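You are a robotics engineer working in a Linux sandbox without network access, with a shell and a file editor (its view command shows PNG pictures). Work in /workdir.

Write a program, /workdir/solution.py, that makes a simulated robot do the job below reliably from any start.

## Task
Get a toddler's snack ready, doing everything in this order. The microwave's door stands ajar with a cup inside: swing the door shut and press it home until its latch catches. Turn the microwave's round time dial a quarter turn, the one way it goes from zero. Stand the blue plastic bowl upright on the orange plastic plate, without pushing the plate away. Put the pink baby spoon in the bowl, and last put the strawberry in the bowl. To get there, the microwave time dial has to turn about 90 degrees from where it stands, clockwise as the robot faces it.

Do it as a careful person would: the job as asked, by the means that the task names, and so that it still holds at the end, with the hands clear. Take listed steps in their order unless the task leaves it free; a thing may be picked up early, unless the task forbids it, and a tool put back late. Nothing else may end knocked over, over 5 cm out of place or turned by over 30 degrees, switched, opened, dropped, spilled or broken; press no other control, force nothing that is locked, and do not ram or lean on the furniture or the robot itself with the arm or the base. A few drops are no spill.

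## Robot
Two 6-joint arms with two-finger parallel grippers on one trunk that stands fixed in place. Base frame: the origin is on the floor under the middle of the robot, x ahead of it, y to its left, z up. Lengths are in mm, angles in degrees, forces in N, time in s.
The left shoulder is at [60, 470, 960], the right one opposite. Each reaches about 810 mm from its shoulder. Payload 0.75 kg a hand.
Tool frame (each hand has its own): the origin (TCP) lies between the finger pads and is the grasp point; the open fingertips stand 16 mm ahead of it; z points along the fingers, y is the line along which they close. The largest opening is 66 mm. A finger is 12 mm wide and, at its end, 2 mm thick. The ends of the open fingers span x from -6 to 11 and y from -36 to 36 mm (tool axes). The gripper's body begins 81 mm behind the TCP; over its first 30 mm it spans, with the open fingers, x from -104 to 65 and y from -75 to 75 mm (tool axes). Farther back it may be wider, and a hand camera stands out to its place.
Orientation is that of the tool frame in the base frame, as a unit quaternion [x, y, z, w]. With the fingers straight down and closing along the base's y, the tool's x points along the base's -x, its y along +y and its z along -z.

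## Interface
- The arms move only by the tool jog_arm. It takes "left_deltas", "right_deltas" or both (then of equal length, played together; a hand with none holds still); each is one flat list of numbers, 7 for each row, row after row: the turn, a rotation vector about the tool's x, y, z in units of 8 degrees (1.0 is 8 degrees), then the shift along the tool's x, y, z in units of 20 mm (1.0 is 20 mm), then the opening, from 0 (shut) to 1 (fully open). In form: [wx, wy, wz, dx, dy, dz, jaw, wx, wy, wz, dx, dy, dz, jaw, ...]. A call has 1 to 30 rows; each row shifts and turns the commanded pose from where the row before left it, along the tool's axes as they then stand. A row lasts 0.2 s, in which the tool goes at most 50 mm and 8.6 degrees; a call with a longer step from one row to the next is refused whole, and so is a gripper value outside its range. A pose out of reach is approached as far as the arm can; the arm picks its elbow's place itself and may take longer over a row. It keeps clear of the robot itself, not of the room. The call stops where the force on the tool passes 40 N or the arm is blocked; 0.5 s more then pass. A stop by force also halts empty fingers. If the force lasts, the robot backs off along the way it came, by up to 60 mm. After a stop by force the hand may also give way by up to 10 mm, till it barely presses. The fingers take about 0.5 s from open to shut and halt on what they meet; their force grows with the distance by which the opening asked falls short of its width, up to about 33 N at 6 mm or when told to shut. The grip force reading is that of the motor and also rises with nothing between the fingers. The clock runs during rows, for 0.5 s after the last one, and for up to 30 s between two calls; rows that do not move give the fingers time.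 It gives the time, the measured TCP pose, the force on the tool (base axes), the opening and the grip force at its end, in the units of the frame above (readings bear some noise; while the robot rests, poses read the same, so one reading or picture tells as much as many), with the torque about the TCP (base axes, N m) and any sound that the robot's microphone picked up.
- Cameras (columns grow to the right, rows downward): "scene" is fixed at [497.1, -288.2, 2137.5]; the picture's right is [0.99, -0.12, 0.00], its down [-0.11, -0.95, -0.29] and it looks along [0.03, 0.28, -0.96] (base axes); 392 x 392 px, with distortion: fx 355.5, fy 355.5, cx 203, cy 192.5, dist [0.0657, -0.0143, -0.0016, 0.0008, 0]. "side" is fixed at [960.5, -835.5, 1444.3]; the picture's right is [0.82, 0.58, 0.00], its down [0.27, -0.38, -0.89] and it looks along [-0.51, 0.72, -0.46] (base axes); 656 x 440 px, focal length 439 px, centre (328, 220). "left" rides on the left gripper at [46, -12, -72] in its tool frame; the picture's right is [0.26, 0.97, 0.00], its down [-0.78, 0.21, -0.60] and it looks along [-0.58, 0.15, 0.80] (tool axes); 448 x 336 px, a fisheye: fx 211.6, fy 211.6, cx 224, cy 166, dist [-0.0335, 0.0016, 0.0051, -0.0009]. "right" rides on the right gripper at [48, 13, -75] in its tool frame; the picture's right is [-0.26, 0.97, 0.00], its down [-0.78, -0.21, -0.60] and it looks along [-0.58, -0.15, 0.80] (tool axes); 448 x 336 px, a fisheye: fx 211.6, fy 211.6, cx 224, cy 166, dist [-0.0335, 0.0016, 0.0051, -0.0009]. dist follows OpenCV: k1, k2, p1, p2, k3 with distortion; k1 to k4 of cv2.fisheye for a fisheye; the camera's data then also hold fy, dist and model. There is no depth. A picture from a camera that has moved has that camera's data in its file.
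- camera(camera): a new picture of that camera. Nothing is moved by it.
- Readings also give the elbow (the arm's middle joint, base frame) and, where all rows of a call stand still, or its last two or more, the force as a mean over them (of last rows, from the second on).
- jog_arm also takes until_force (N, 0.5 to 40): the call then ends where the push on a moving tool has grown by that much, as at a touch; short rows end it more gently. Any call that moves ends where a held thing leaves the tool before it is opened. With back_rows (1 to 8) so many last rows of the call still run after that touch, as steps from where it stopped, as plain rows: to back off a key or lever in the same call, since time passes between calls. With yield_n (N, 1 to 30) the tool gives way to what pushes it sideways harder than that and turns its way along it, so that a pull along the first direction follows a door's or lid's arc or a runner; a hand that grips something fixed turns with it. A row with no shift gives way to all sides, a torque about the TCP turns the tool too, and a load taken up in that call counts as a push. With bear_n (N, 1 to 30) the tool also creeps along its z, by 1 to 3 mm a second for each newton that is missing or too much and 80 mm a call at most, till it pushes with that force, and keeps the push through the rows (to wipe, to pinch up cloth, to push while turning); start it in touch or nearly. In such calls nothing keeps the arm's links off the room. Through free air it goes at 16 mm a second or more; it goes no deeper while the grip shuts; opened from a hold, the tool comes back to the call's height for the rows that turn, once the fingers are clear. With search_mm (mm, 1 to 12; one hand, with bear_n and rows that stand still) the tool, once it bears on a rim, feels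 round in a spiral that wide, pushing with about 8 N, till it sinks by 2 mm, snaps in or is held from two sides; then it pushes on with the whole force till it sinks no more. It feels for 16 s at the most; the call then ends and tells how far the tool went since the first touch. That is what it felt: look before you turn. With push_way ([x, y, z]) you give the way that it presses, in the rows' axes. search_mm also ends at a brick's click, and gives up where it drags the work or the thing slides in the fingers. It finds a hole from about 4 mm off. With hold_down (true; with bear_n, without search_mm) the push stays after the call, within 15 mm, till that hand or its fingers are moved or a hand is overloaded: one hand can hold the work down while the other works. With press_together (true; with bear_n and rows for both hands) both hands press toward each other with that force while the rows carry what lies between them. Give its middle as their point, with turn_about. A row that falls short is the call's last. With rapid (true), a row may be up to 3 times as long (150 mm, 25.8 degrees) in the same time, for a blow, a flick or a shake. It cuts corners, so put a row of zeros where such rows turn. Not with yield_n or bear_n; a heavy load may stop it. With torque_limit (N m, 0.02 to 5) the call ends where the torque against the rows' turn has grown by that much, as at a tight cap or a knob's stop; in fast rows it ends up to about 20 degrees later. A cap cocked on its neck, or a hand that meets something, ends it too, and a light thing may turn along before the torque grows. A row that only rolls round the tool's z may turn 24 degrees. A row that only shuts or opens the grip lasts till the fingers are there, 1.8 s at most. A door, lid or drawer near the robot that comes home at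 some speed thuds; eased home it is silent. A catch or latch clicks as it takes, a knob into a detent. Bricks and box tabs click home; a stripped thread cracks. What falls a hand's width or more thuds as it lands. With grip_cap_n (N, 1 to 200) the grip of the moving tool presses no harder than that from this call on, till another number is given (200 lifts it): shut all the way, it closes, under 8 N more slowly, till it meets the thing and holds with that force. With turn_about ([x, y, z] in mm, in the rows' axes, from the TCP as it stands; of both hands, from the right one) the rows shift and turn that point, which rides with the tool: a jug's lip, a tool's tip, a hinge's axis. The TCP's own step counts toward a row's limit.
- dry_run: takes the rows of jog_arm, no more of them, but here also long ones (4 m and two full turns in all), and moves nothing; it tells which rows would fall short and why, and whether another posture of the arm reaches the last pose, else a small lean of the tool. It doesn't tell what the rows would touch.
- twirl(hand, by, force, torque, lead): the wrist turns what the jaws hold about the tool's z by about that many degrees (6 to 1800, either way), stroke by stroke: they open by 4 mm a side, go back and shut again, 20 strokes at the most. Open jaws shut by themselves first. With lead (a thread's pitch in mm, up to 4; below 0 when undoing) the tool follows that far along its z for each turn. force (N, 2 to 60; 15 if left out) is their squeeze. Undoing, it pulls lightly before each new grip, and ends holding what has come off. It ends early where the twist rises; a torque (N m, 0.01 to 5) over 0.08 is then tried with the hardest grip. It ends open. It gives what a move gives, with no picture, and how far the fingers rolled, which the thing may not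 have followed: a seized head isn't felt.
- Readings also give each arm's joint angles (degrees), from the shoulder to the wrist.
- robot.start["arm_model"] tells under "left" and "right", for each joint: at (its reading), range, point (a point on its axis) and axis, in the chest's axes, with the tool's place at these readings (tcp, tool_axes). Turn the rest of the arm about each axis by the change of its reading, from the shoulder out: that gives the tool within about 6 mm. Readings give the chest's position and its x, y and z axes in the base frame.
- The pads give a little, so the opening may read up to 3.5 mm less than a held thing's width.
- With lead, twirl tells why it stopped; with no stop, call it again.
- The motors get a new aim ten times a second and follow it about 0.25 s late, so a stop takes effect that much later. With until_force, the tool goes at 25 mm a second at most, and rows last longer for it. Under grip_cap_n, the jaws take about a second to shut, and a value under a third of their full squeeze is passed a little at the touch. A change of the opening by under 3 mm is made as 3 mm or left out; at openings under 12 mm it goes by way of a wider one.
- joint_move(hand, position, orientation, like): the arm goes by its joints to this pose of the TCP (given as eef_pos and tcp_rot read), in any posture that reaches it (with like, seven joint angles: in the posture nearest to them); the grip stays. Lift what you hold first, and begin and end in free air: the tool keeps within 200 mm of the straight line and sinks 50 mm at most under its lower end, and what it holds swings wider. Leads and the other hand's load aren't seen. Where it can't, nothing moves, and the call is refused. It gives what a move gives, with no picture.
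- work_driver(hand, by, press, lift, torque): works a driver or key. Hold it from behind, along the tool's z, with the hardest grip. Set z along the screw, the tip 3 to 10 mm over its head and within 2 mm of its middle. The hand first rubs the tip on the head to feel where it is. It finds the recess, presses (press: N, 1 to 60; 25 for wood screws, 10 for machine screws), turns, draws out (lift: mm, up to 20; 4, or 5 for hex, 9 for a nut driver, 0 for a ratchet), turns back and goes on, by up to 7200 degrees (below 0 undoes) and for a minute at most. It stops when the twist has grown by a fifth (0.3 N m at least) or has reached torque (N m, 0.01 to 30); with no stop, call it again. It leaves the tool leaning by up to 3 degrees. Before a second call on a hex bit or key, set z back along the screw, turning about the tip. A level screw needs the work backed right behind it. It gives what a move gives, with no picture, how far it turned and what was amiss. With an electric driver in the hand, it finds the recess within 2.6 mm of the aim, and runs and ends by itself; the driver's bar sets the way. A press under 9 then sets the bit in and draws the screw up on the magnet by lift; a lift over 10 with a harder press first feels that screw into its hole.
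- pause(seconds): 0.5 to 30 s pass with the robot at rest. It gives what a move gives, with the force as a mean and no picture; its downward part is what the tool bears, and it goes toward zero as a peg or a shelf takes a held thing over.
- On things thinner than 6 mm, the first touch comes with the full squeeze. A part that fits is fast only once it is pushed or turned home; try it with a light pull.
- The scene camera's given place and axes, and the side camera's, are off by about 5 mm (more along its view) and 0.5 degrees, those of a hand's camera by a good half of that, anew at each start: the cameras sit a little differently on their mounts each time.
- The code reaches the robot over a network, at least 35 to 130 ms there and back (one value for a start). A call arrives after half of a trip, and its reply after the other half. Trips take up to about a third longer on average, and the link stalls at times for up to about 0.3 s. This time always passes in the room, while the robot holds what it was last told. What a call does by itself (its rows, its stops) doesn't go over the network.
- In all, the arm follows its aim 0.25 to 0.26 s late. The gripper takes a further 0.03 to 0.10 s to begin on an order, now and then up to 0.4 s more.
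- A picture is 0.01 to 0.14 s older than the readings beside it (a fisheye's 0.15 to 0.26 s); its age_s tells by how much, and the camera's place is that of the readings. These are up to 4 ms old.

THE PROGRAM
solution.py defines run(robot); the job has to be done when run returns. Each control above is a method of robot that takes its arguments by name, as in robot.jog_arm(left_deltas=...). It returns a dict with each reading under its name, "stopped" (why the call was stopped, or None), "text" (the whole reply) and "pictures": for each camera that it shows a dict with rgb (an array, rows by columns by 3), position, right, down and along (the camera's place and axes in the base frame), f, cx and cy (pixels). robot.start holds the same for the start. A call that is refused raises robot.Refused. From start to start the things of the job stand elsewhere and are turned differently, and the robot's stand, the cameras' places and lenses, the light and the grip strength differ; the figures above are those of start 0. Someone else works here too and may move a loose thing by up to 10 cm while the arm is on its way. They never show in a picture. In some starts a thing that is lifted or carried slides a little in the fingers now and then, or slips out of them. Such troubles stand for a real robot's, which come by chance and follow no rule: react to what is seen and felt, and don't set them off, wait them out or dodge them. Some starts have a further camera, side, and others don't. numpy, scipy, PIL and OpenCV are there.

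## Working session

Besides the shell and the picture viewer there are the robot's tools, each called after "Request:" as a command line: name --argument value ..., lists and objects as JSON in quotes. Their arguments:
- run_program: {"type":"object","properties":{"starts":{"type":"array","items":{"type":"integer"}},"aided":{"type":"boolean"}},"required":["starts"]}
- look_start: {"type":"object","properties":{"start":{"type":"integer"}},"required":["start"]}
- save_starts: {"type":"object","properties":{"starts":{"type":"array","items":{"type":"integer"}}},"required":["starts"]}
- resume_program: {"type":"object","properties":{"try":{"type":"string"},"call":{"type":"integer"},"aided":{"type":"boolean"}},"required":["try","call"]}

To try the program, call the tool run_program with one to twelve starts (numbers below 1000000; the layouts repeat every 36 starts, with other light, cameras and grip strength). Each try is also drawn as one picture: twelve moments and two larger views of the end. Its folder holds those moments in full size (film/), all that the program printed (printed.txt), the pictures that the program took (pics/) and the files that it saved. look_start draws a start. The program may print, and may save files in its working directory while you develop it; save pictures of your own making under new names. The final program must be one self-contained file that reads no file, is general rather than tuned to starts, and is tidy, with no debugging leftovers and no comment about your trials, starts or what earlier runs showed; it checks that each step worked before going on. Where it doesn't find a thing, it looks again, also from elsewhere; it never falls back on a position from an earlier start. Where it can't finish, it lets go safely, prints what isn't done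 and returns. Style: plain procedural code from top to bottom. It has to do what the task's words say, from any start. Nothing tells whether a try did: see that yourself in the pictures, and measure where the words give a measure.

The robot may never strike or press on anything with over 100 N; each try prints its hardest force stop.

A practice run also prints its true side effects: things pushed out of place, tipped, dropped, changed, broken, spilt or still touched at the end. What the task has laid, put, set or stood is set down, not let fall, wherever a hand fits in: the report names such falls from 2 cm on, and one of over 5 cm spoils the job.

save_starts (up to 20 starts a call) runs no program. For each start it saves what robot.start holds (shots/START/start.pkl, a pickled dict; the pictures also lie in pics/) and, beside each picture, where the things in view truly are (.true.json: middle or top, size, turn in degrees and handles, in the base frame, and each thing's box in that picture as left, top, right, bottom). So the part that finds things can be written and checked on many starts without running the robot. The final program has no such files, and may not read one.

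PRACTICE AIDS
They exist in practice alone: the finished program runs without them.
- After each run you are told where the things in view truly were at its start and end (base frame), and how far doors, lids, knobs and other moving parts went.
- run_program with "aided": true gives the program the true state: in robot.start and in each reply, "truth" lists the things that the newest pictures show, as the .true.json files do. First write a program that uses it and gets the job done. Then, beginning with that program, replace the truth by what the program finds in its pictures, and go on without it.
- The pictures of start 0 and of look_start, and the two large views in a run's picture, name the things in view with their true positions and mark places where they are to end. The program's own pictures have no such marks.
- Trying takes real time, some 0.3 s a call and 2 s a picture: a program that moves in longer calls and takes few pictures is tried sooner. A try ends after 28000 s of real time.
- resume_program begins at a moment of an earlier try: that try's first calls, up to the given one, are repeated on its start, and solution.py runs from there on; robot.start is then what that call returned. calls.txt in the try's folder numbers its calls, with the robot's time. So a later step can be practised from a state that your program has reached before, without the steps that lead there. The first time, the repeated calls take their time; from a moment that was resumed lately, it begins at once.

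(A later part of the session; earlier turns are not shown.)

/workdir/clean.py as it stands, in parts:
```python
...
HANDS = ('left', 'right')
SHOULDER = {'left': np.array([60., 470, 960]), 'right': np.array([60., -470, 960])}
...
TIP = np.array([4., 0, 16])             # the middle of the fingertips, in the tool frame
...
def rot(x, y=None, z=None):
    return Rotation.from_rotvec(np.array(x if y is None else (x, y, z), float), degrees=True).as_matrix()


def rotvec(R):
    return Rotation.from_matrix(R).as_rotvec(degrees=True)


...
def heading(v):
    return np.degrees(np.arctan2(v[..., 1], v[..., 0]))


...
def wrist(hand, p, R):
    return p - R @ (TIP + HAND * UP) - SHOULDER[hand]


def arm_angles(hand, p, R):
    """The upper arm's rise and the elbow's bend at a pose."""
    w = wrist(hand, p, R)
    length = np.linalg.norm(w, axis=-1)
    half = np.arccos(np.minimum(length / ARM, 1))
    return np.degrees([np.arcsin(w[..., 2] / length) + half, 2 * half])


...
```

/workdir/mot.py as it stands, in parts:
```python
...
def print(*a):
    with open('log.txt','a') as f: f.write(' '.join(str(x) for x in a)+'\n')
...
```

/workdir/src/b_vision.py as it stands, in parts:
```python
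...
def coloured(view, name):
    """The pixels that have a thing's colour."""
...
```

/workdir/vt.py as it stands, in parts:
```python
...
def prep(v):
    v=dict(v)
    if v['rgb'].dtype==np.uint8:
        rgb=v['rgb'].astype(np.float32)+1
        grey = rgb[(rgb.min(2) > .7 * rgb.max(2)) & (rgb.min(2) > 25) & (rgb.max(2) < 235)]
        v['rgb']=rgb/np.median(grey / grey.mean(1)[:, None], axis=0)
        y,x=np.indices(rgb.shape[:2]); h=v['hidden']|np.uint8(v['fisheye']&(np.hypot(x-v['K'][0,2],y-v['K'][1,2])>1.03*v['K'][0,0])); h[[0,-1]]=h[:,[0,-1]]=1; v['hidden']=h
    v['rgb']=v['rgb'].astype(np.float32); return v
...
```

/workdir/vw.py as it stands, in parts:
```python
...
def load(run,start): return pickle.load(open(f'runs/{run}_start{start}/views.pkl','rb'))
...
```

```bash
cd /workdir; cat vt.py; cat vw.py; cat lg.sh; cat p1.py; cat sub.py; ls; ls runs; ls runs/009_start0 runs/009_start1/pics | head -50
```

```text
"""vt.py runs... : re-runs locate on saved views and compares with the truth"""
import sys,glob,pickle,clean
from vw import *
from multiprocessing import Pool
np.set_printoptions(precision=0,suppress=True,linewidth=200)
def prep(v):
    v=dict(v)
    if v['rgb'].dtype==np.uint8:
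        rgb=v['rgb'].astype(np.float32)+1
        grey = rgb[(rgb.min(2) > .7 * rgb.max(2)) & (rgb.min(2) > 25) & (rgb.max(2) < 235)]
        v['rgb']=rgb/np.median(grey / grey.mean(1)[:, None], axis=0)
        y,x=np.indices(rgb.shape[:2]); h=v['hidden']|np.uint8(v['fisheye']&(np.hypot(x-v['K'][0,2],y-v['K'][1,2])>1.03*v['K'][0,0])); h[[0,-1]]=h[:,[0,-1]]=1; v['hidden']=h
    v['rgb']=v['rgb'].astype(np.float32); return v
H={'bowl':23,'plate':11,'spoon':4,'strawberry':16.5}
def err(r,name,t):
    if not r or not t: return None
    return r[0]+r[1][:,2]*H[name]-t['centre']
def one(f):
    out=[]
    for rec in pickle.load(open(f,'rb')):
        v,name,level,exp,held,t,old,call=rec
        r=locate(prep(v),name,level,exp,held)
        out.append((f.split('/')[1].replace('_start',':'),call,name,'held' if held else 'hand' if v['fisheye'] else 'fixed',err(old,name,t),err(r,name,t),r and rotvec(r[2]), bool(old), bool(r)))
    return out
if __name__=='__main__':
    if ':' in sys.argv[1]:
        clean.DEBUG=True; ims=[]
        for a in sys.argv[1:]:
            run,start,calls=a.split(':')
            for rec in load(run,start):
                if str(rec[-1]) in calls.split(','):
                    print(a,rec[-1],rec[1],rec[2],rec[5] and rec[5]['centre']); v=prep(rec[0]); ims.append(draw((v,*rec[1:]),locate(v,*rec[1:5])))
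        sheet(ims)
    else:
        R=sum(Pool(2).map(one,[f for r in sys.argv[1:] for f in sorted(glob.glob(f'runs/{r}_*/views.pkl'))]),[])
        pickle.dump(R,open('vt.pkl','wb'))
        for name in H:
            for kind in ('fixed','hand','held'):
                S=[r for r in R if r[2]==name and r[3]==kind]
                if S: print(name,kind,len(S),*[f'| none {sum(not r[k+3] for r in S)} xy '+str(np.percentile([np.hypot(*r[k][:2]) for r in S if r[k] is not None] or [0],[50,90,100])) for k in (4,5)])
        for r in R:
            if not r[8] or r[5] is not None and np.hypot(*r[5][:2])>(16 if r[3]!='fixed' else 26): print(*r[:7])
"""vw.py run start call... : draws the locate views of those calls, with mask and fit"""
import sys,pickle,numpy as np,cv2
from clean import *
def load(run,start): return pickle.load(open(f'runs/{run}_start{start}/views.pkl','rb'))
def draw(rec,r='old',s=1):
    v,name,level,exp,held,truth,old,call=rec; v=dict(v,rgb=v['rgb'].astype(np.float32))
    r=old if isinstance(r,str) else r
    im=np.clip(v['rgb']*1.,0,255).astype(np.uint8).copy(); m=coloured(v,name)
    im[(cv2.dilate(m,np.ones((3,3)))>m)]=(255,255,255)
    h=v['hidden']; im[(cv2.dilate(h,np.ones((3,3)))>h)]=(0,255,255)
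    for fit,col in ((exp and (*exp,np.eye(3)),(255,255,0)),(r,(0,255,0))):
        if fit:
            for p in project(turned(v,fit[2]),np.vstack(SHAPE[name])@fit[1].T+fit[0]):
                if np.isfinite(p).all() and abs(p).max()<2000: cv2.circle(im,tuple(p.round().astype(int)),1,col,-1)
    cv2.putText(im,f'{call} {name}'+' held'*held,(4,14),0,.5,(255,255,255),1)
    out=np.zeros((392,448,3),np.uint8); im=im[:392,:448]; out[:im.shape[0],:im.shape[1]]=im
    return out[:336] if v['fisheye'] else cv2.resize(out,(384,336)).repeat(1,0)[:, :].copy() if 0 else (out[:336] if v['fisheye'] else np.pad(cv2.resize(out,(384,336)),((0,0),(0,64),(0,0))))
def sheet(ims,f='pics/vw.png',cols=3):
    while len(ims)%cols: ims.append(0*ims[0])
    cv2.imwrite(f,np.vstack([np.hstack(ims[i:i+cols]) for i in range(0,len(ims),cols)])[...,::-1])
if __name__=='__main__':
    ims=[]
    for a in sys.argv[1:]:
        run,start,calls=a.split(':'); V=load(run,start)
        ims+=[draw(r) for r in V if str(r[-1]) in calls.split(',')]
    sheet(ims)
#!/bin/sh
# lg.sh run start from_call to_call [all]
awk -v a=$3 -v b=$4 -v all=$5 '{ if (match($0,/^ +(\.|locate|jaw|panel|!!|before release|after release) [0-9]+/)) { n=split(substr($0,RSTART,RLENGTH),t," "); c=t[n] } if (c>=a && c<=b && (all!="" || $1!=".")) print }' runs/$1_start$2/log.txt | sed -e 's/array//g; s/  */ /g; s/\[ /[/g; s/(the readings are from.*//; s/the force on the tool passed its limit//' | cut -c1-${W:-200}
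import pickle,json,glob,os,time,sys
import numpy as np
from clean import *
np.set_printoptions(precision=0,suppress=True,linewidth=200)
N={'plastic bowl':'bowl','plastic plate':'plate','baby spoon':'spoon','strawberry':'strawberry'}
def ax(R): return f't{np.degrees(np.arccos(-R[2, 2])):.0f}/{heading(R[:, 2]):.0f}'
def layout(n):
    T={}
    for f in glob.glob(f'shots/{n}/pics/*.true.json'):
        for t in json.load(open(f))['things']:
            if 'centre' in t: T[t['name']]=t
    place.clear(); state.update(counter=915,dial=np.array(T['microwave time dial']['centre'])+[7,0,0])
    for k,v in N.items(): place[v]=(np.array([*T[k]['centre'][:2],915.]),rot(0,0,T[k]['yaw']+90))
    state['first places']=[c for c,Q in place.values()]
def simulate():
    out=''
    for name in('bowl','spoon','strawberry'):
        out+=' | '
        for k in range(4):
            pl=plan_pick(name)
            if not pl: out+='NONE'; break
            hand,hold,p,R=pl
            w=plan_place(hand,name,[None,hold[0][None],hold[1][None]],onward_costs(name))[0]
            out+=f"{hand[0]} x{hold[0][0]:.0f} {ax(hold[1])} {ax(R)} d{np.linalg.norm(wrist(hand,p,R)):.0f}>{ax(w[1][1])} d{np.linalg.norm(wrist(hand,*w[1])):.0f} "+(f'c{w[0]:.1f}' if w[3] else f'RELAY{w[2][0][:2]} ')
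            out+=f' z{w[2][0][2]-place["bowl"][0][2]:.0f}' if name=='strawberry' and w[3] else ''; note(name,*settled(name,*w[2],w[3]))
            if w[3]: break
    return out
if __name__=='__main__':
  for n in [int(a) for a in sys.argv[1:]] or sorted(int(x) for x in os.listdir('shots')):
    if not os.path.exists(f'shots/{n}/start.pkl'): continue
    layout(n); t=time.time(); print(n,simulate(),round(time.time()-t,1))
A,B,C,D,Z='src/a_motion.py','src/b_vision.py','src/c_microwave.py','src/d_things.py','src/z_dev.py'
def sub(f, a, b, n=1):
    s=open(f).read(); assert s.count(a)>=1, (f,a); open(f,'w').write(s.replace(a,b) if n==0 else s.replace(a,b,n))
def between(f, a, b, new):
    s=open(f).read(); i=s.index(a); j=s.index(b,i+1) if b else len(s); open(f,'w').write(s[:i]+new+s[j:])
build.sh
clean.py
dev.py
exp.py
lg.sh
mont.py
mot.py
obj.py
p1.py
pics
pp.pkl
runs
sheet.py
shots
solution.py
src
start0
sub.py
t1.py
t10.py
t11.py
t12.py
t13.py
t14.py
t2.py
t3.py
t4.py
t5.py
t6.py
t7.py
t8.py
t9.py
tab.py
vis.py
vt.pkl
vt.py
vw.py
003_start0
004_start0
005_start15
005_start3
006_start0
006_start15
006_start3
007_start14
007_start24
007_start3
008_start15
008_start3
009_start0
009_start1
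009_start24
009_start26
009_start29
009_start6
runs/009_start0:
calls.pkl
calls.txt
film
film.png
log.txt
pics
printed.txt
solution.py
views.pkl

runs/009_start1/pics:
000_left.json
000_left.png
000_right.json
000_right.png
000_scene.json
000_scene.png
000_side.json
000_side.png
005_left.json
005_left.png
007_left.json
007_left.png
009_left.json
009_left.png
012_left.json
012_left.png
014_left.json
014_left.png
016_left.json
016_left.png
```

```bash
cd /workdir; python vt.py 009:0:405,428,449 2>&1 | tail -30
```

```text
009:0:405,428,449 405 spoon 920.375186612177 [564.0, -61.0, 919.0]
      228 49 [589. -68. 911.] [-0. -1.  0.] 8.6 0.3 0.03
      170 71 [577. -65. 907.] [0. 0. 0.] 6.4 0.33 0.03
      113 39 [632. 105. 924.] [0. 2. 0.] 8.1 0.03 0
      113 39 [594.  54. 926.] [-2.  3.  0.] 14.8 0.02 0
009:0:405,428,449 428 spoon 920.375186612177 [564.0, -61.0, 919.0]
      217 48 [589. -68. 912.] [-0. -1.  0.] 9.0 0.29 0.03
      165 69 [574. -64. 909.] [1. 0. 0.] 5.6 0.35 0.03
      106 27 [634. 107. 922.] [-1.  1.  0.] 8.7 0.03 0
      106 27 [610.  81. 923.] [-1.  2.  0.] 46.5 0.05 0
009:0:405,428,449 449 spoon 920.375186612177 [564.0, -61.0, 919.0]
      240 61 [576. -63. 908.] [0. 0. 0.] 6.5 0.4 0.03
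      228 49 [589. -68. 911.] [-0. -1.  0.] 8.7 0.32 0.03
      115 47 [527.  43. 941.] [-3.  6.  0.] 11.9 0.04 0
      115 47 [559.  75. 937.] [-1.  4.  0.] 14.0 0.07 0
```

View /workdir/pics/vw.png

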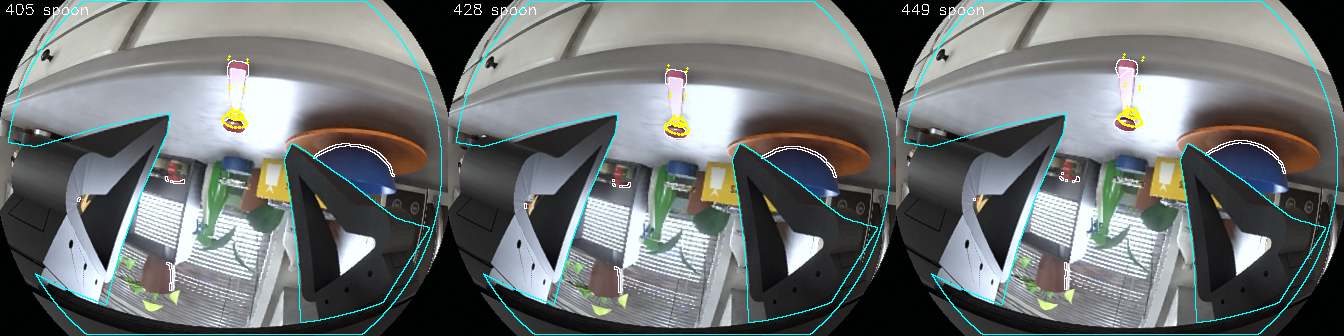

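```bash
cd /workdir; cat > t15.py <<'E'
from vt import *
for rec in load('009','0'):
    if rec[-1]==428:
        v=prep(rec[0]); rgb=v['rgb']
        hsv=cv2.cvtColor(cv2.GaussianBlur(rgb,(3,3),.6),cv2.COLOR_RGB2HSV)
        np.set_printoptions(precision=2)
        for y in range(68,140,4): print(y,[ (int(hsv[y,x,0]),round(float(hsv[y,x,1]),2),int(hsv[y,x,2])) for x in (218,224,228,232,240)])
        im=np.clip(rgb,0,255).astype(np.uint8)[55:150,190:270]
        m=coloured(v,'spoon')[55:150,190:270]*255
        cv2.imwrite('pics/a.png',np.hstack([cv2.resize(im,None,fx=6,fy=6,interpolation=0)[...,::-1],cv2.resize(np.dstack([m]*3),None,fx=6,fy=6,interpolation=0)]))
        print(v['at'],v['pivot'])
E
python t15.py
```

```text
68 [(25, 0.05, 117), (11, 0.06, 116), (17, 0.05, 113), (20, 0.03, 112), (25, 0.04, 119)]
72 [(346, 0.17, 112), (341, 0.49, 176), (342, 0.45, 162), (341, 0.39, 144), (20, 0.05, 100)]
76 [(335, 0.28, 128), (334, 0.37, 183), (337, 0.45, 170), (339, 0.49, 161), (341, 0.05, 92)]
80 [(317, 0.18, 139), (292, 0.11, 243), (294, 0.1, 245), (297, 0.1, 245), (269, 0.05, 101)]
84 [(267, 0.1, 202), (289, 0.11, 246), (287, 0.1, 246), (285, 0.1, 248), (217, 0.09, 195)]
88 [(232, 0.09, 238), (284, 0.1, 247), (283, 0.1, 249), (283, 0.09, 250), (194, 0.06, 253)]
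92 [(230, 0.09, 238), (279, 0.09, 249), (275, 0.08, 251), (277, 0.07, 251), (199, 0.06, 254)]
96 [(226, 0.1, 238), (270, 0.08, 252), (265, 0.06, 252), (265, 0.05, 252), (196, 0.06, 254)]
100 [(216, 0.1, 241), (267, 0.07, 254), (252, 0.06, 254), (253, 0.05, 254), (200, 0.07, 254)]
104 [(213, 0.09, 248), (252, 0.05, 255), (237, 0.05, 253), (265, 0.06, 251), (197, 0.07, 254)]
108 [(218, 0.1, 237), (258, 0.06, 253), (230, 0.04, 256), (275, 0.06, 239), (194, 0.06, 254)]
112 [(216, 0.11, 235), (258, 0.06, 252), (234, 0.05, 255), (241, 0.06, 243), (199, 0.07, 255)]
116 [(219, 0.11, 229), (279, 0.1, 232), (264, 0.06, 252), (273, 0.09, 220), (214, 0.09, 248)]
120 [(220, 0.12, 210), (275, 0.11, 210), (286, 0.11, 244), (260, 0.1, 199), (209, 0.09, 252)]
124 [(221, 0.12, 216), (300, 0.13, 143), (311, 0.13, 199), (262, 0.11, 158), (211, 0.1, 249)]
128 [(320, 0.23, 169), (325, 0.26, 174), (326, 0.29, 148), (329, 0.44, 96), (215, 0.11, 243)]
132 [(332, 0.36, 155), (336, 0.46, 140), (334, 0.48, 142), (333, 0.49, 159), (213, 0.06, 255)]
136 [(239, 0.07, 231), (335, 0.43, 129), (336, 0.5, 134), (335, 0.51, 149), (230, 0.05, 250)]
[387.68  -4.97 989.54] [488.4  -32.39 962.11]
```

View /workdir/pics/a.png

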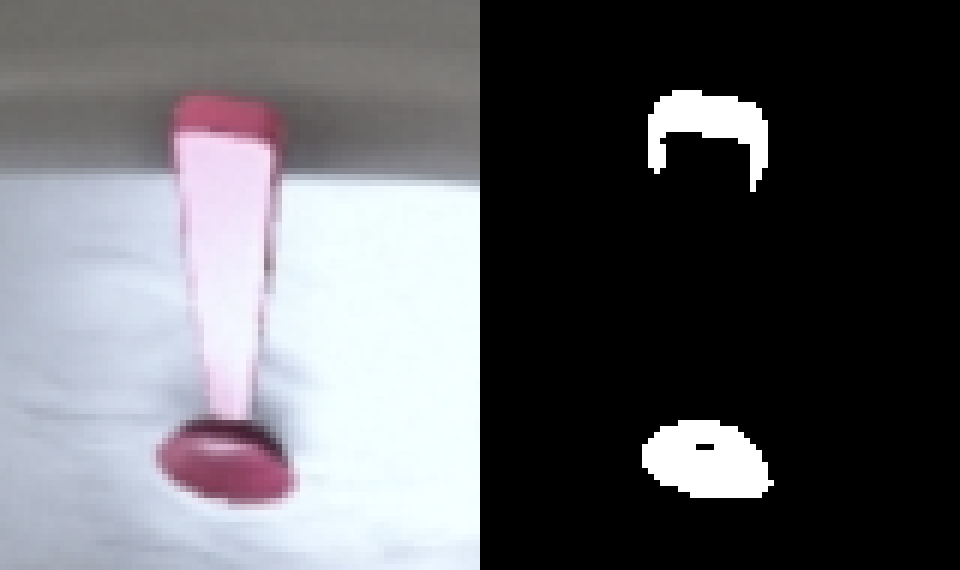

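```bash
cd /workdir; cat > t16.py <<'E'
import pickle,sys,numpy as np
from clean import *
np.set_printoptions(precision=1,suppress=True,linewidth=220)
C=pickle.load(open(f'runs/009_start{sys.argv[1]}/calls.pkl','rb'))
a,b=int(sys.argv[2]),int(sys.argv[3])
def meas(r,h): return np.array(r[h+'_eef_pos'],float),Rotation.from_quat(r[h+'_tcp_rot']).as_matrix()
cmd={h:meas(C[0][2],h) for h in HANDS}
prev={h:None for h in HANDS}
for n,(k,kw,r) in enumerate(C):
    if k!='jog_arm': continue
    h='left' if 'left_deltas' in kw else 'right'
    rows=np.reshape(kw[h+'_deltas'],(-1,7))
    q,Q=cmd[h]
    for row in rows:
        q=q+Q@row[3:6]*20; Q=Q@rot(row[:3]*8)
    m,M=meas(r,h)
    if r['stopped']: q,Q=m,M
    cmd[h]=q,Q
    A=arm_angles(h,m+M@TIP,M); B=arm_angles(h,q+Q@TIP,Q)
    if a<=n<=b: print(n,h[0],len(rows),m,'c-m',q-m,rotvec(Q@M.T),'lag',(B-A).round(2).tolist(),'dA',None if prev[h] is None else (A-prev[h]).round(2).tolist(),'F',np.array(r[h+'_contact_force']),'w',r[h+'_width'],'STOP' if r['stopped'] else '')
    prev[h]=A
print(len(C))
E
python t16.py 26 60 150
```

```text
60 r 3 [ 591.6 -257.6  985.4] c-m [-0.6  0.7 -3.4] [-0.   0.2  0.1] lag [-0.1, 0.46] dA [-0.51, 0.79] F [3.9 1.2 5.3] w 30.1 
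61 r 2 [ 592.3 -258.7  981.5] c-m [1.  1.8 0.1] [ 0.  -0.2 -0.1] lag [-0.23, -0.35] dA [-0.34, 0.11] F [-8.1 -3.5  0.4] w 30.1 
62 r 2 [ 592.9 -258.   979.9] c-m [0.9 1.6 3.1] [ 0.4 -0.5 -0. ] lag [0.18, -0.13] dA [-0.54, -0.7] F [-21.9  -9.4  -6.7] w 30.1 
63 r 2 [ 592.4 -257.2  980.5] c-m [-0.8 -0.1 12.8] [ 0.9 -1.4 -0. ] lag [1.57, 0.58] dA [0.06, -0.0] F [ 6.7  2.3 -0.3] w 30.1 
64 r 3 [ 594.9 -256.4  977. ] c-m [-0.9  0.  -3. ] [0.3 0.1 0. ] lag [0.14, 0.82] dA [-0.26, 0.38] F [4.8 1.6 6.6] w 30.1 
65 r 3 [ 596.  -256.   971.2] c-m [-0.9  0.1 -3.7] [0.3 0.3 0.1] lag [-0.02, 0.63] dA [-0.4, 0.43] F [4.5 1.7 7.8] w 30.1 
66 r 3 [ 597.6 -255.2  966.6] c-m [ 1.1  0.7 -0.5] [ 0.3 -0.1  0.2] lag [-0.17, -0.12] dA [-0.52, 0.01] F [-5.6 -2.3  1.9] w 30.1 
67 r 3 [ 599.2 -254.6  960.2] c-m [1.6 0.6 0.9] [ 0.1 -0.1  0.3] lag [-0.26, -0.58] dA [-0.62, 0.16] F [-11.4  -2.6  -0.5] w 30.1 
68 r 3 [ 601.5 -254.2  954.3] c-m [1.5 0.7 3.5] [ 0.5 -0.6 -0. ] lag [0.25, -0.05] dA [-1.19, -1.06] F [-22.5  -8.2  -4.5] w 30.1 
69 r 2 [ 604.6 -252.7  954.7] c-m [-0.4 -0.3 -0.1] [ 0.2 -0.  -0.2] lag [0.18, 0.36] dA [-0.01, 0.18] F [1.  0.6 5.1] w 30.1 
70 r 5 [ 605.2 -254.5  953.9] c-m [-1.   1.5  0.7] [ 0.2 -0.1  0.3] lag [0.25, 0.34] dA [-0.06, 0.02] F [7.8 2.7 5.8] w 2.3 
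71 r 5 [ 605.6 -254.   979.4] c-m [ 0.   1.5 21.9] [ 1.2 -2.3  0.2] lag [2.04, -0.05] dA [-0.06, -5.12] F [-7.9 -2.9 -9.5] w 2.3 
72 r 2 [ 605.4 -254.2  981. ] c-m [-1.9  0.4 23.4] [ 1.3 -2.2  0.2] lag [2.57, 0.55] dA [0.21, 0.09] F [13.6  4.4 -3.2] w 2.3 
74 r 2 [ 605.6 -253.9  992.6] c-m [-0.6  0.7 26.5] [ 1.4 -2.6  0.3] lag [2.4, -0.24] dA [0.28, -1.63] F [-3.  -0.6 -9.5] w 2.3 
75 r 4 [ 575.3 -206.7 1003.9] c-m [-5.1  0.7 20. ] [ 1.3 -1.7  0.4] lag [2.66, 1.14] dA [1.69, 0.57] F [21.7  9.9  2.8] w 2.3 
76 r 5 [ 540.3 -156.  1011. ] c-m [-2.8  0.5 24.1] [ 1.6 -1.9  0.3] lag [2.3, -0.17] dA [0.96, 0.18] F [ 5.7  3.3 -5.9] w 2.3 
77 r 4 [ 506.9 -108.7 1029.1] c-m [0.4 1.7 4.6] [ 1.  -0.3  0.2] lag [0.29, -0.18] dA [-0.32, -3.91] F [-20.3 -16.6 -10.3] w 2.3 
78 r 4 [ 478.5  -59.9 1021.9] c-m [-0.8  2.5  5.6] [1.  0.  0.2] lag [0.12, -0.69] dA [-3.21, -4.08] F [-19.2 -19.8 -11. ] w 2.3 
79 r 2 [ 477.4  -58.7 1017.1] c-m [-2.2  0.8  0.7] [0.4 0.2 0.2] lag [0.4, 0.59] dA [-0.31, 0.28] F [-3.1 -3.4  1.6] w 2.3 
82 r 2 [ 476.4  -58.5 1016.7] c-m [-2.5 -0.8 11.5] [ 1.5 -0.6 -0.1] lag [1.75, 1.15] dA [0.03, 0.1] F [ 2.5  1.6 -0.4] w 2.3 
83 r 2 [ 476.   -57.5 1009.2] c-m [-2.  -2.7 15.9] [ 1.7 -0.7 -0.1] lag [2.19, 1.1] dA [-0.09, 1.24] F [15.7 17.9  6.6] w 2.3 
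84 r 2 [ 477.   -59.7 1008.9] c-m [-3.  -3.1 18.8] [ 1.9 -1.1 -0.2] lag [2.72, 1.52] dA [0.11, 0.21] F [14.8 14.6  2.8] w 2.3 
85 r 2 [ 474.9  -61.7 1007.5] c-m [-2.3 -1.7 21.6] [ 2.1 -1.5  0. ] lag [2.67, 1.03] dA [0.75, 1.52] F [21.2 20.4  6.7] w 2.3 
86 r 2 [ 475.6  -61.1 1008.9] c-m [-1.8 -0.6 24.5] [ 2.2 -1.7  0.3] lag [2.55, 0.33] dA [0.11, 0.02] F [ 8.5  8.5 -1.6] w 2.3 
88 r 6 [ 476.   -60.9 1011. ] c-m [-2.2 -0.8 22.4] [ 1.9 -1.5  0.3] lag [2.28, 0.17] dA [0.27, 0.17] F [ 6.3  6.3 -1.3] w 25.6 
89 r 3 [ 474.2  -62.3 1014. ] c-m [-1.9 -1.1 26.3] [ 2.3 -2.   0.1] lag [2.75, 0.37] dA [0.1, -0.52] F [-1.5 -2.3 -8.3] w 25.6 
90 r 3 [ 473.6  -63.1 1022.9] c-m [-1.8 -1.5 26.1] [ 2.2 -1.8 -0.1] lag [2.54, 0.0] dA [0.91, 0.05] F [ 1.6  1.6 -7. ] w 25.6 
91 r 3 [ 471.6  -64.7 1028.7] c-m [-1.3 -2.1 26.4] [ 2.1 -1.7 -0.3] lag [2.35, -0.42] dA [0.57, -0.16] F [-0.1  0.1 -9.4] w 25.6 
92 r 2 [ 470.8  -66.3 1032.3] c-m [ 0.2 -0.9 15.9] [ 1.5 -0.9 -0.1] lag [1.16, -0.67] dA [0.08, -0.63] F [-6.9 -6.6 -7.8] w 25.6 
93 r 3 [ 469.9  -67.  1040.6] c-m [-1.5 -3.4 27. ] [ 2.2 -1.6  0.1] lag [2.38, -0.53] dA [0.41, -0.81] F [-2.  -0.3 -8.5] w 25.6 
94 r 4 [ 463.2  -75.3 1089.9] c-m [-2.1 -4.2 19.8] [ 1.8 -1.3  0.1] lag [2.02, 0.05] dA [0.29, -9.01] F [ -7.5  -5.9 -11.1] w 25.6 
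95 r 14 [ 278.8 -477.8 1163.3] c-m [-3.7 -0.1  2.4] [-0.3  0.1  0. ] lag [0.43, -0.19] dA [54.13, 49.59] F [10.3  0.4  8.5] w 65.5 
96 r 2 [ 276.7 -470.8 1162.5] c-m [1.1 0.5 0.9] [-0.2  0.7 -0.1] lag [-0.69, -0.71] dA [-0.33, -0.15] F [-4.2 -1.5 -3.4] w 65.5 
99 r 22 [ 480.5 -356.2 1060.2] c-m [ 2.2 -0.1  2. ] [ 0.1 -0.3 -0.2] lag [-0.41, -1.07] dA [-49.84, -34.83] F [-21.4 -11.3 -10.7] w 65.5 
101 r 5 [ 485.5 -366.4 1012.8] c-m [-1.1 -3.4  9.6] [ 0.9 -1.3 -0.5] lag [1.55, 0.3] dA [0.08, 9.18] F [19.6 10.4  5. ] w 65.5 
103 r 4 [ 486.7 -375.4  980.4] c-m [-1.7 -1.8 10.3] [ 0.7 -1.6 -0.2] lag [1.87, 0.73] dA [0.09, 6.06] F [19.5  8.7  1.9] w 65.5 
105 r 3 [ 484.  -379.1  964.5] c-m [-2.  -1.3 12.3] [ 0.6 -1.4  0.1] lag [2.02, 0.6] dA [0.43, 3.8] F [20.7 10.1  1.8] w 32.6 
106 r 2 [ 483.7 -379.5  965.6] c-m [-0.1  0.4 15.9] [ 0.8 -1.9  0.1] lag [2.02, -0.19] dA [0.19, 0.09] F [ 1.4  0.2 -6.7] w 32.6 
107 r 3 [ 482.1 -380.2  961.8] c-m [-1.4 -2.9 12. ] [ 0.5 -1.4 -0.2] lag [1.94, 0.54] dA [0.12, 0.93] F [19.3  9.   1.5] w 32.6 
108 r 3 [ 483.2 -386.   957.1] c-m [-1.6 -2.  11.3] [ 0.6 -1.5 -0.2] lag [1.98, 0.7] dA [-0.07, 0.87] F [19.5  9.5  1.2] w 32.6 
109 r 3 [ 482.8 -388.6  952.8] c-m [-1.7 -1.4 10.5] [ 0.6 -1.5 -0.2] lag [1.92, 0.74] dA [0.19, 1.09] F [20.   8.9  0.1] w 32.6 
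110 r 3 [ 482.1 -389.7  947.6] c-m [-1.5 -2.5 10.1] [ 0.4 -1.3 -0.2] lag [1.77, 0.67] dA [0.07, 1.07] F [18.2  8.9  0.8] w 32.6 
111 r 3 [ 481.3 -393.4  943.1] c-m [-1.5 -3.   0.4] [ 0.  -0.  -0.2] lag [0.48, 0.67] dA [-0.05, 0.93] F [7.4 4.1 4.7] w 32.6 
112 r 2 [ 480.7 -393.9  940.7] c-m [-1.2 -2.6 -0.5] [ 0.  -0.  -0.4] lag [0.27, 0.53] dA [0.02, 0.51] F [8.2 4.6 3.4] w 32.6 
113 r 2 [ 481.8 -393.7  940. ] c-m [-1.7 -2.3 -2.8] [-0.2  0.4 -0.5] lag [-0.12, 0.44] dA [0.04, 0.12] F [3.6 2.8 4.1] w 32.6 
114 r 2 [ 481.1 -394.3  937.7] c-m [-1.5 -1.4 -3.5] [-0.2  0.8 -0.2] lag [-0.4, 0.13] dA [-0.15, 0.29] F [-4.9 -1.1  4.3] w 32.6 
115 r 2 [ 481.2 -394.3  937.6] c-m [-1.  -0.4 -6. ] [-0.1  1.1 -0. ] lag [-0.81, -0.03] dA [-0.02, -0.02] F [-6.1 -2.6  6.7] w 32.4 
116 r 2 [ 481.3 -394.3  937.7] c-m [-1.1  0.5 -9.1] [0.2 1.4 0.1] lag [-1.08, 0.06] dA [-0.13, -0.14] F [-8.5 -3.6  7.4] w 32.4 
117 r 5 [ 484.2 -394.1  937.6] c-m [-4.   0.3 -9. ] [ 0.3  1.7 -0.2] lag [-0.78, 0.49] dA [-0.3, -0.44] F [-2.  -1.4  7.8] w 7.0 
118 r 5 [ 479.9 -393.7  956.3] c-m [ 1.5 -0.3 15.3] [ 0.9 -1.8  0. ] lag [1.79, -0.5] dA [0.55, -2.69] F [-0.2 -0.1 -8.1] w 7.0 
119 r 3 [ 483.9 -394.7  970. ] c-m [ 1.4  0.1 15. ] [ 0.9 -1.9 -0.1] lag [1.65, -0.64] dA [1.3, -0.7] F [-2.7 -1.1 -7.9] w 7.0 
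120 r 13 [ 493.9 -302.6  986.5] c-m [ 0.   1.8 17.5] [ 1.3 -2.1  0.3] lag [1.99, -0.28] dA [2.49, -3.19] F [ 0.9  0.2 -5.6] w 7.0 
121 r 13 [ 503.3 -202.7 1006.4] c-m [-1.7 -0.5 17.1] [ 1.6 -1.3  0.2] lag [1.94, 0.04] dA [1.44, -0.84] F [17.4 10.8  2.5] w 7.0 
122 r 12 [ 508.  -111.  1024.1] c-m [-0.5  2.  -2.9] [0.4 0.3 0.4] lag [-0.22, 0.22] dA [-0.58, 0.7] F [4.8 2.8 7.5] w 7.0 
123 r 12 [ 514.1  -13.4 1026.9] c-m [1.5 3.9 5.5] [ 1.1 -0.3  0.1] lag [-0.28, -0.95] dA [-6.43, -2.12] F [-14.4 -14.4  -2. ] w 7.0 
124 r 2 [ 515.5  -11.8 1028.9] c-m [1.  2.8 5.3] [ 1.2 -0.1 -0.2] lag [-0.06, -0.59] dA [-0.28, -0.69] F [-14.9 -16.8  -4.6] w 7.0 
126 r 2 [ 515.   -10.1 1026.5] c-m [-0.   2.3  0.7] [ 0.7  0.  -0.2] lag [-0.15, -0.09] dA [-0.25, 0.09] F [-2.6 -2.7  3.6] w 7.0 
127 r 2 [ 514.2   -7.8 1025.9] c-m [-0.5  1.6  0. ] [ 0.3  0.1 -0. ] lag [-0.11, -0.1] dA [-0.04, 0.44] F [5.  3.7 6. ] w 7.0 
128 r 2 [ 513.2   -6.3 1021.6] c-m [-0.8  1.1 -0.2] [0.3 0.  0. ] lag [0.0, 0.15] dA [-0.38, -0.0] F [ 0.2 -2.1  3.8] w 7.0 
129 r 2 [ 511.7   -6.1 1017.3] c-m [-1.6  0.9 17. ] [ 1.5 -0.7  0.3] lag [1.28, -0.32] dA [0.03, 0.99] F [13.4 12.9  3.4] w 7.0 
130 r 2 [ 510.    -4.9 1017.1] c-m [ 0.6  0.8 23.2] [ 2.  -1.2 -0. ] lag [1.4, -0.93] dA [0.0, -0.09] F [-3.8 -4.4 -6. ] w 7.0 
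131 r 2 [ 510.6   -4.1 1019.7] c-m [ 1.8 -0.5 25.1] [ 2.2 -1.4 -0.3] lag [1.56, -0.88] dA [-0.03, -0.44] F [-5.7 -5.8 -8.3] w 7.0 
133 r 6 [517.2  -3.1 988.9] c-m [-0.2 -1.4 -2.2] [ 0.5  0.2 -0.4] lag [0.15, 0.8] dA [-2.65, 1.52] F [1.9 5.  6. ] w 7.0 
134 r 3 [517.8  -5.4 982.4] c-m [-1.3  0.7 -1.9] [0.6 0.4 0.1] lag [0.01, 0.46] dA [-0.21, 0.78] F [4.2 3.5 5.9] w 7.0 
135 r 3 [515.7  -4.3 974.1] c-m [-1.6  0.4 -0.4] [0.4 0.1 0.3] lag [0.18, 0.47] dA [-0.45, 0.68] F [-1.7 -1.   3. ] w 7.0 
136 r 2 [514.6  -4.7 970.1] c-m [-1.2  0.2 -0.1] [ 0.3 -0.  -0. ] lag [0.17, 0.43] dA [-0.05, 0.73] F [4.5 5.2 5.6] w 7.0 
137 r 2 [514.6  -5.2 965.7] c-m [-1.4  0.  -3.1] [ 0.2  0.1 -0.2] lag [-0.02, 0.66] dA [-0.25, 0.42] F [4.  3.6 6.2] w 7.0 
138 r 6 [514.6  -4.3 966.1] c-m [-1.4 -0.9 -3.5] [ 0.   0.1 -0.4] lag [0.04, 0.72] dA [-0.05, -0.06] F [3.1 4.6 2.2] w 23.9 
139 r 3 [511.9  -8.4 958.7] c-m [-1.9 -0.  23.3] [ 2.1 -1.3 -0.2] lag [2.33, 0.66] dA [0.17, 1.12] F [16.6 16.7 -1.6] w 23.9 
140 r 5 [508.  -10.6 972.5] c-m [-1.5 -0.1 22.8] [ 1.8 -1.4  0. ] lag [2.13, 0.28] dA [2.02, 1.34] F [14.8 16.6 -0.5] w 23.9 
141 r 3 [505.  -13.4 976. ] c-m [-1.8 -0.8 21.7] [ 1.8 -1.1 -0.2] lag [2.15, 0.41] dA [0.97, 0.78] F [14.9 15.1 -2.7] w 23.9 
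142 r 3 [502.7 -15.2 979.6] c-m [-2.1 -2.  21.6] [ 1.7 -1.  -0.2] lag [2.31, 0.58] dA [0.81, 0.71] F [13.8 15.5 -3.2] w 23.9 
143 r 3 [499.3 -18.5 982.8] c-m [-1.3 -2.2 21.4] [ 1.6 -1.  -0.3] lag [2.19, 0.32] dA [1.09, 1.11] F [13.5 16.3 -2.6] w 23.9 
144 r 4 [ 484.4  -33.7 1020.7] c-m [-1.8 -3.3 18.7] [ 1.8 -0.9 -0.4] lag [2.07, 0.54] dA [6.2, 2.18] F [13.5 14.5 -0.2] w 23.9 
145 r 3 [ 483.4  -35.  1064.3] c-m [-0.9 -3.  28.9] [ 2.2 -1.7 -0.2] lag [2.16, -0.82] dA [2.07, -5.35] F [-3.1  0.1 -9.7] w 23.9 
146 r 18 [ 274.4 -478.1 1163.3] c-m [-1.7  1.5  4. ] [-0.4 -1.  -0.1] lag [0.67, -0.3] dA [42.04, 13.09] F [-0.2  2.1 -9.9] w 65.7 
147 r 2 [ 277.5 -471.1 1165.4] c-m [ 3.1  2.3 -0.2] [-0.3 -0.3  0.1] lag [-0.36, -0.23] dA [-0.46, -0.8] F [ -9.4  -1.4 -11.8] w 65.7 
150 l 14 [ 487.6  204.3 1048.6] c-m [ 3.3 -1.8  6.8] [-1.4 -0.5 -0.2] lag [0.0, -0.78] dA [-26.73, 6.41] F [-9.3  6.1 -1.2] w 65.7 
201
```

```bash
cd /workdir; cat > t17.py <<'E'
import pickle,sys,glob,numpy as np
from clean import *
np.set_printoptions(precision=2,suppress=True,linewidth=220)
def meas(r,h): return np.array(r[h+'_eef_pos'],float),Rotation.from_quat(r[h+'_tcp_rot']).as_matrix()
def data(f):
    C=pickle.load(open(f,'rb')); out=[]
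    cmd={h:meas(C[0][2],h) for h in HANDS}; prev=dict(cmd)
    for n,(k,kw,r) in enumerate(C):
        if k!='jog_arm': continue
        h='left' if 'left_deltas' in kw else 'right'
        rows=np.reshape(kw[h+'_deltas'],(-1,7)); q,Q=cmd[h]
        for row in rows: q=q+Q@row[3:6]*20; Q=Q@rot(row[:3]*8)
        m,M=meas(r,h)
        if r['stopped']: q,Q=m,M
        cmd[h]=q,Q
        def ang(q,Q): return np.r_[arm_angles(h,q+Q@TIP,Q),heading(wrist(h,q+Q@TIP,Q))]
        A,B,P=ang(m,M),ang(q,Q),ang(*prev[h]); prev[h]=m,M
        w=wrist(h,m+M@TIP,M)
        if not r['stopped']: out.append((h=='left',n,np.hypot(*w[:2]),np.hypot(*(m-SHOULDER[h])[:2]),*(A-P),*(B-A),r[h+'_width'],len(rows),m[2],*A))
    return np.array(out)
if __name__=='__main__':
  for f in sorted(glob.glob('runs/009_*/calls.pkl')):
    D=data(f)
    for hand in (0,1):
      for j,name in enumerate(('sh','el','yaw')):
        s=''
        for sign in (1,-1):
            for lo,hi in ((0,300),(300,480),(480,540),(540,600)):
                S=D[(D[:,0]==hand)&(sign*D[:,4+j]>.4)&(D[:,2]>lo)&(D[:,2]<=hi)]
                s+=f' {np.median(S[:,7+j]):5.2f}±{np.subtract(*np.percentile(S[:,7+j],[84,16]))/2:.2f}({len(S):2d})' if len(S) else ' '*15
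            s+=' |'
        print(f[14:16],'rl'[hand],name.ljust(3),s)
E
python t17.py
```

```text
0/ r sh    0.74±0.13( 3)  2.23±0.06( 2)  2.51±0.13(18)  3.03±0.09( 4) |                                0.02±0.21(27)  0.76±0.38( 3) |
0/ r el   -0.19±0.36( 4)                 0.29±0.35(37)  0.98±0.16( 6) |                -0.66±0.00( 1) -0.39±0.41(33) -0.20±0.49( 3) |
0/ r yaw  -0.00±0.01( 2)                 0.04±0.08(10)  0.13±0.02( 3) | -0.34±0.09( 2)                -0.18±0.07(16) -0.18±0.00( 1) |
0/ l sh   -0.42±0.17(10)  1.05±0.18( 9)  1.49±0.15(27)  1.68±0.13( 5) | -1.97±0.20( 4) -0.95±0.55(14) -1.15±0.17(48) -1.13±0.09(10) |
0/ l el   -0.79±0.33(10)  0.07±0.22(11)  0.00±0.27(36)  0.12±0.19(11) | -0.90±0.18( 7) -0.82±0.20(12) -0.91±0.33(60) -0.95±0.21(13) |
0/ l yaw  -0.80±0.23(10)  0.28±0.27( 4)  0.43±0.07(22)  0.45±0.00( 1) | -0.70±0.19( 9)  0.03±0.15(15)  0.22±0.21(20)                |
1/ r sh    0.46±0.00( 1)                                              |                                                             |
1/ r el   -0.18±0.00( 1)                                              |                                                             |
1/ r yaw   1.53±0.00( 1)                                              |  1.55±0.00( 1)                                              |
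1/ l sh    1.31±0.84( 3)  2.66±0.00( 1)                               |                 0.16±0.00( 1)  0.62±0.00( 1)  0.61±0.00( 1) |
1/ l el    0.01±0.27( 3) -0.38±0.43( 2)                               |                               -0.51±0.00( 1) -1.08±0.00( 1) |
1/ l yaw   0.68±0.05( 3)  0.32±0.00( 1)                               |                 0.01±0.00( 1)  0.11±0.00( 1) -0.06±0.00( 1) |
24 r sh    0.63±0.12( 2)  1.67±0.24( 4)  2.83±0.21( 7)  2.56±0.16( 2) | -0.39±0.16( 3) -0.25±0.10(22) -0.23±0.23( 6)  0.40±0.04( 2) |
24 r el    0.19±0.19( 4)  0.28±0.19( 5)  0.42±0.37(11)  0.78±0.07( 7) | -0.90±0.00( 1) -0.53±0.16(21) -0.83±0.46( 8)  0.12±0.00( 1) |
24 r yaw   0.20±0.07( 3)  0.08±0.10(12) -0.04±0.09( 3) -0.14±0.00( 1) | -0.12±0.22( 3) -0.11±0.10( 2) -0.29±0.04( 4) -0.17±0.07( 3) |
24 l sh    0.95±0.03( 2)  2.27±0.21( 7)  2.76±0.13(15)  3.09±0.13( 2) | -0.49±0.07( 2) -0.09±0.15(23)  0.27±0.18(13)  0.28±0.21( 8) |
24 l el   -0.31±0.34( 2)  0.05±0.29(11) -0.15±0.18(17)  0.20±0.30( 3) | -0.71±0.04( 2) -0.83±0.17(19) -0.82±0.24(15) -0.72±0.28( 6) |
24 l yaw   0.84±0.31( 3)  0.48±0.21( 2)  0.25±0.08( 4)  0.31±0.01( 4) |  0.29±0.10( 2)  0.11±0.09(17)  0.09±0.03( 7)                |
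26 r sh    0.55±0.08( 2)  2.07±0.15(11)  2.50±0.15( 8)                | -0.36±0.00( 1) -0.22±0.00( 1)  0.14±0.32(14)                |
26 r el   -0.25±0.04( 2)  0.56±0.18(14)  0.66±0.28(17)                | -0.23±0.00( 1) -0.39±0.40( 6) -0.24±0.43(15)                |
26 r yaw   0.58±0.19( 2) -0.06±0.11( 3)  0.07±0.11(11)                |  0.43±0.17( 2) -0.14±0.01( 2) -0.27±0.14( 2)                |
26 l sh    0.42±0.35( 3)  2.32±0.29( 7)  2.82±0.14(14)                | -0.91±0.19( 2)  0.12±0.23(24)  0.41±0.13(14)                |
26 l el   -0.58±0.45( 3)  0.02±0.43( 9)  0.05±0.24(22)                | -0.96±0.21( 3) -0.68±0.30(19) -0.60±0.35(15)                |
26 l yaw   1.20±0.33( 4)  0.47±0.17( 3)  0.44±0.15( 3)                |  0.87±0.01( 2)  0.13±0.10(16)  0.14±0.03( 3)                |
29 r sh    0.83±0.00( 1)  1.98±0.19( 2)  2.58±0.08( 7)                |                -0.24±0.09( 4)  0.02±0.15(10)                |
29 r el   -0.27±0.00( 1)  0.45±0.05( 3)  0.47±0.32(12)                | -0.49±0.00( 1) -0.95±0.18( 3) -0.25±0.37( 9)                |
29 r yaw   0.39±0.00( 1)  0.09±0.00( 1)  0.04±0.06( 4)                | -0.29±0.00( 1) -0.15±0.00( 1)                               |
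29 l sh    0.84±0.36( 4)  2.19±0.25( 7)  2.50±0.10(24)  3.15±0.00( 1) | -0.52±0.05( 2)  0.14±0.13(10)  0.17±0.18(34)  0.46±0.00( 2) |
29 l el    0.56±0.48( 5)  0.15±0.60( 8) -0.03±0.35(35)                |                -0.80±0.28(12) -0.98±0.41(36) -0.87±0.09( 3) |
29 l yaw   0.95±0.14( 4)  0.18±0.06( 2)  0.30±0.08( 9)                |  0.83±0.00( 1)  0.03±0.20(13)  0.01±0.03(12)                |
6/ r sh    0.54±0.15( 9)  1.77±0.00( 1)  1.98±0.13( 3)                |                -0.65±0.25( 9) -0.35±0.07(10)                |
6/ r el   -0.03±0.10( 9)  0.52±0.14( 3)  0.57±0.08( 2)                |                -0.65±0.25(12) -0.43±0.14( 8)                |
6/ r yaw   1.77±0.03( 2)  0.21±0.10(11)  0.23±0.03( 4)                |  1.33±0.16( 9)                 0.10±0.00( 1)                |
6/ l sh    0.82±0.03( 2)  2.39±0.17( 8)  2.63±0.06( 3)                | -0.29±0.05( 2)  0.17±0.17(11)  0.29±0.06( 6)                |
6/ l el    0.14±0.00( 1)  0.09±0.22(10)  0.27±0.09( 4)                | -0.65±0.23( 4) -0.66±0.21(11) -0.74±0.13( 6)                |
6/ l yaw   1.11±0.28( 3)  0.20±0.10( 4)                               |  0.27±0.22( 2) -0.09±0.09(12)                               |
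```

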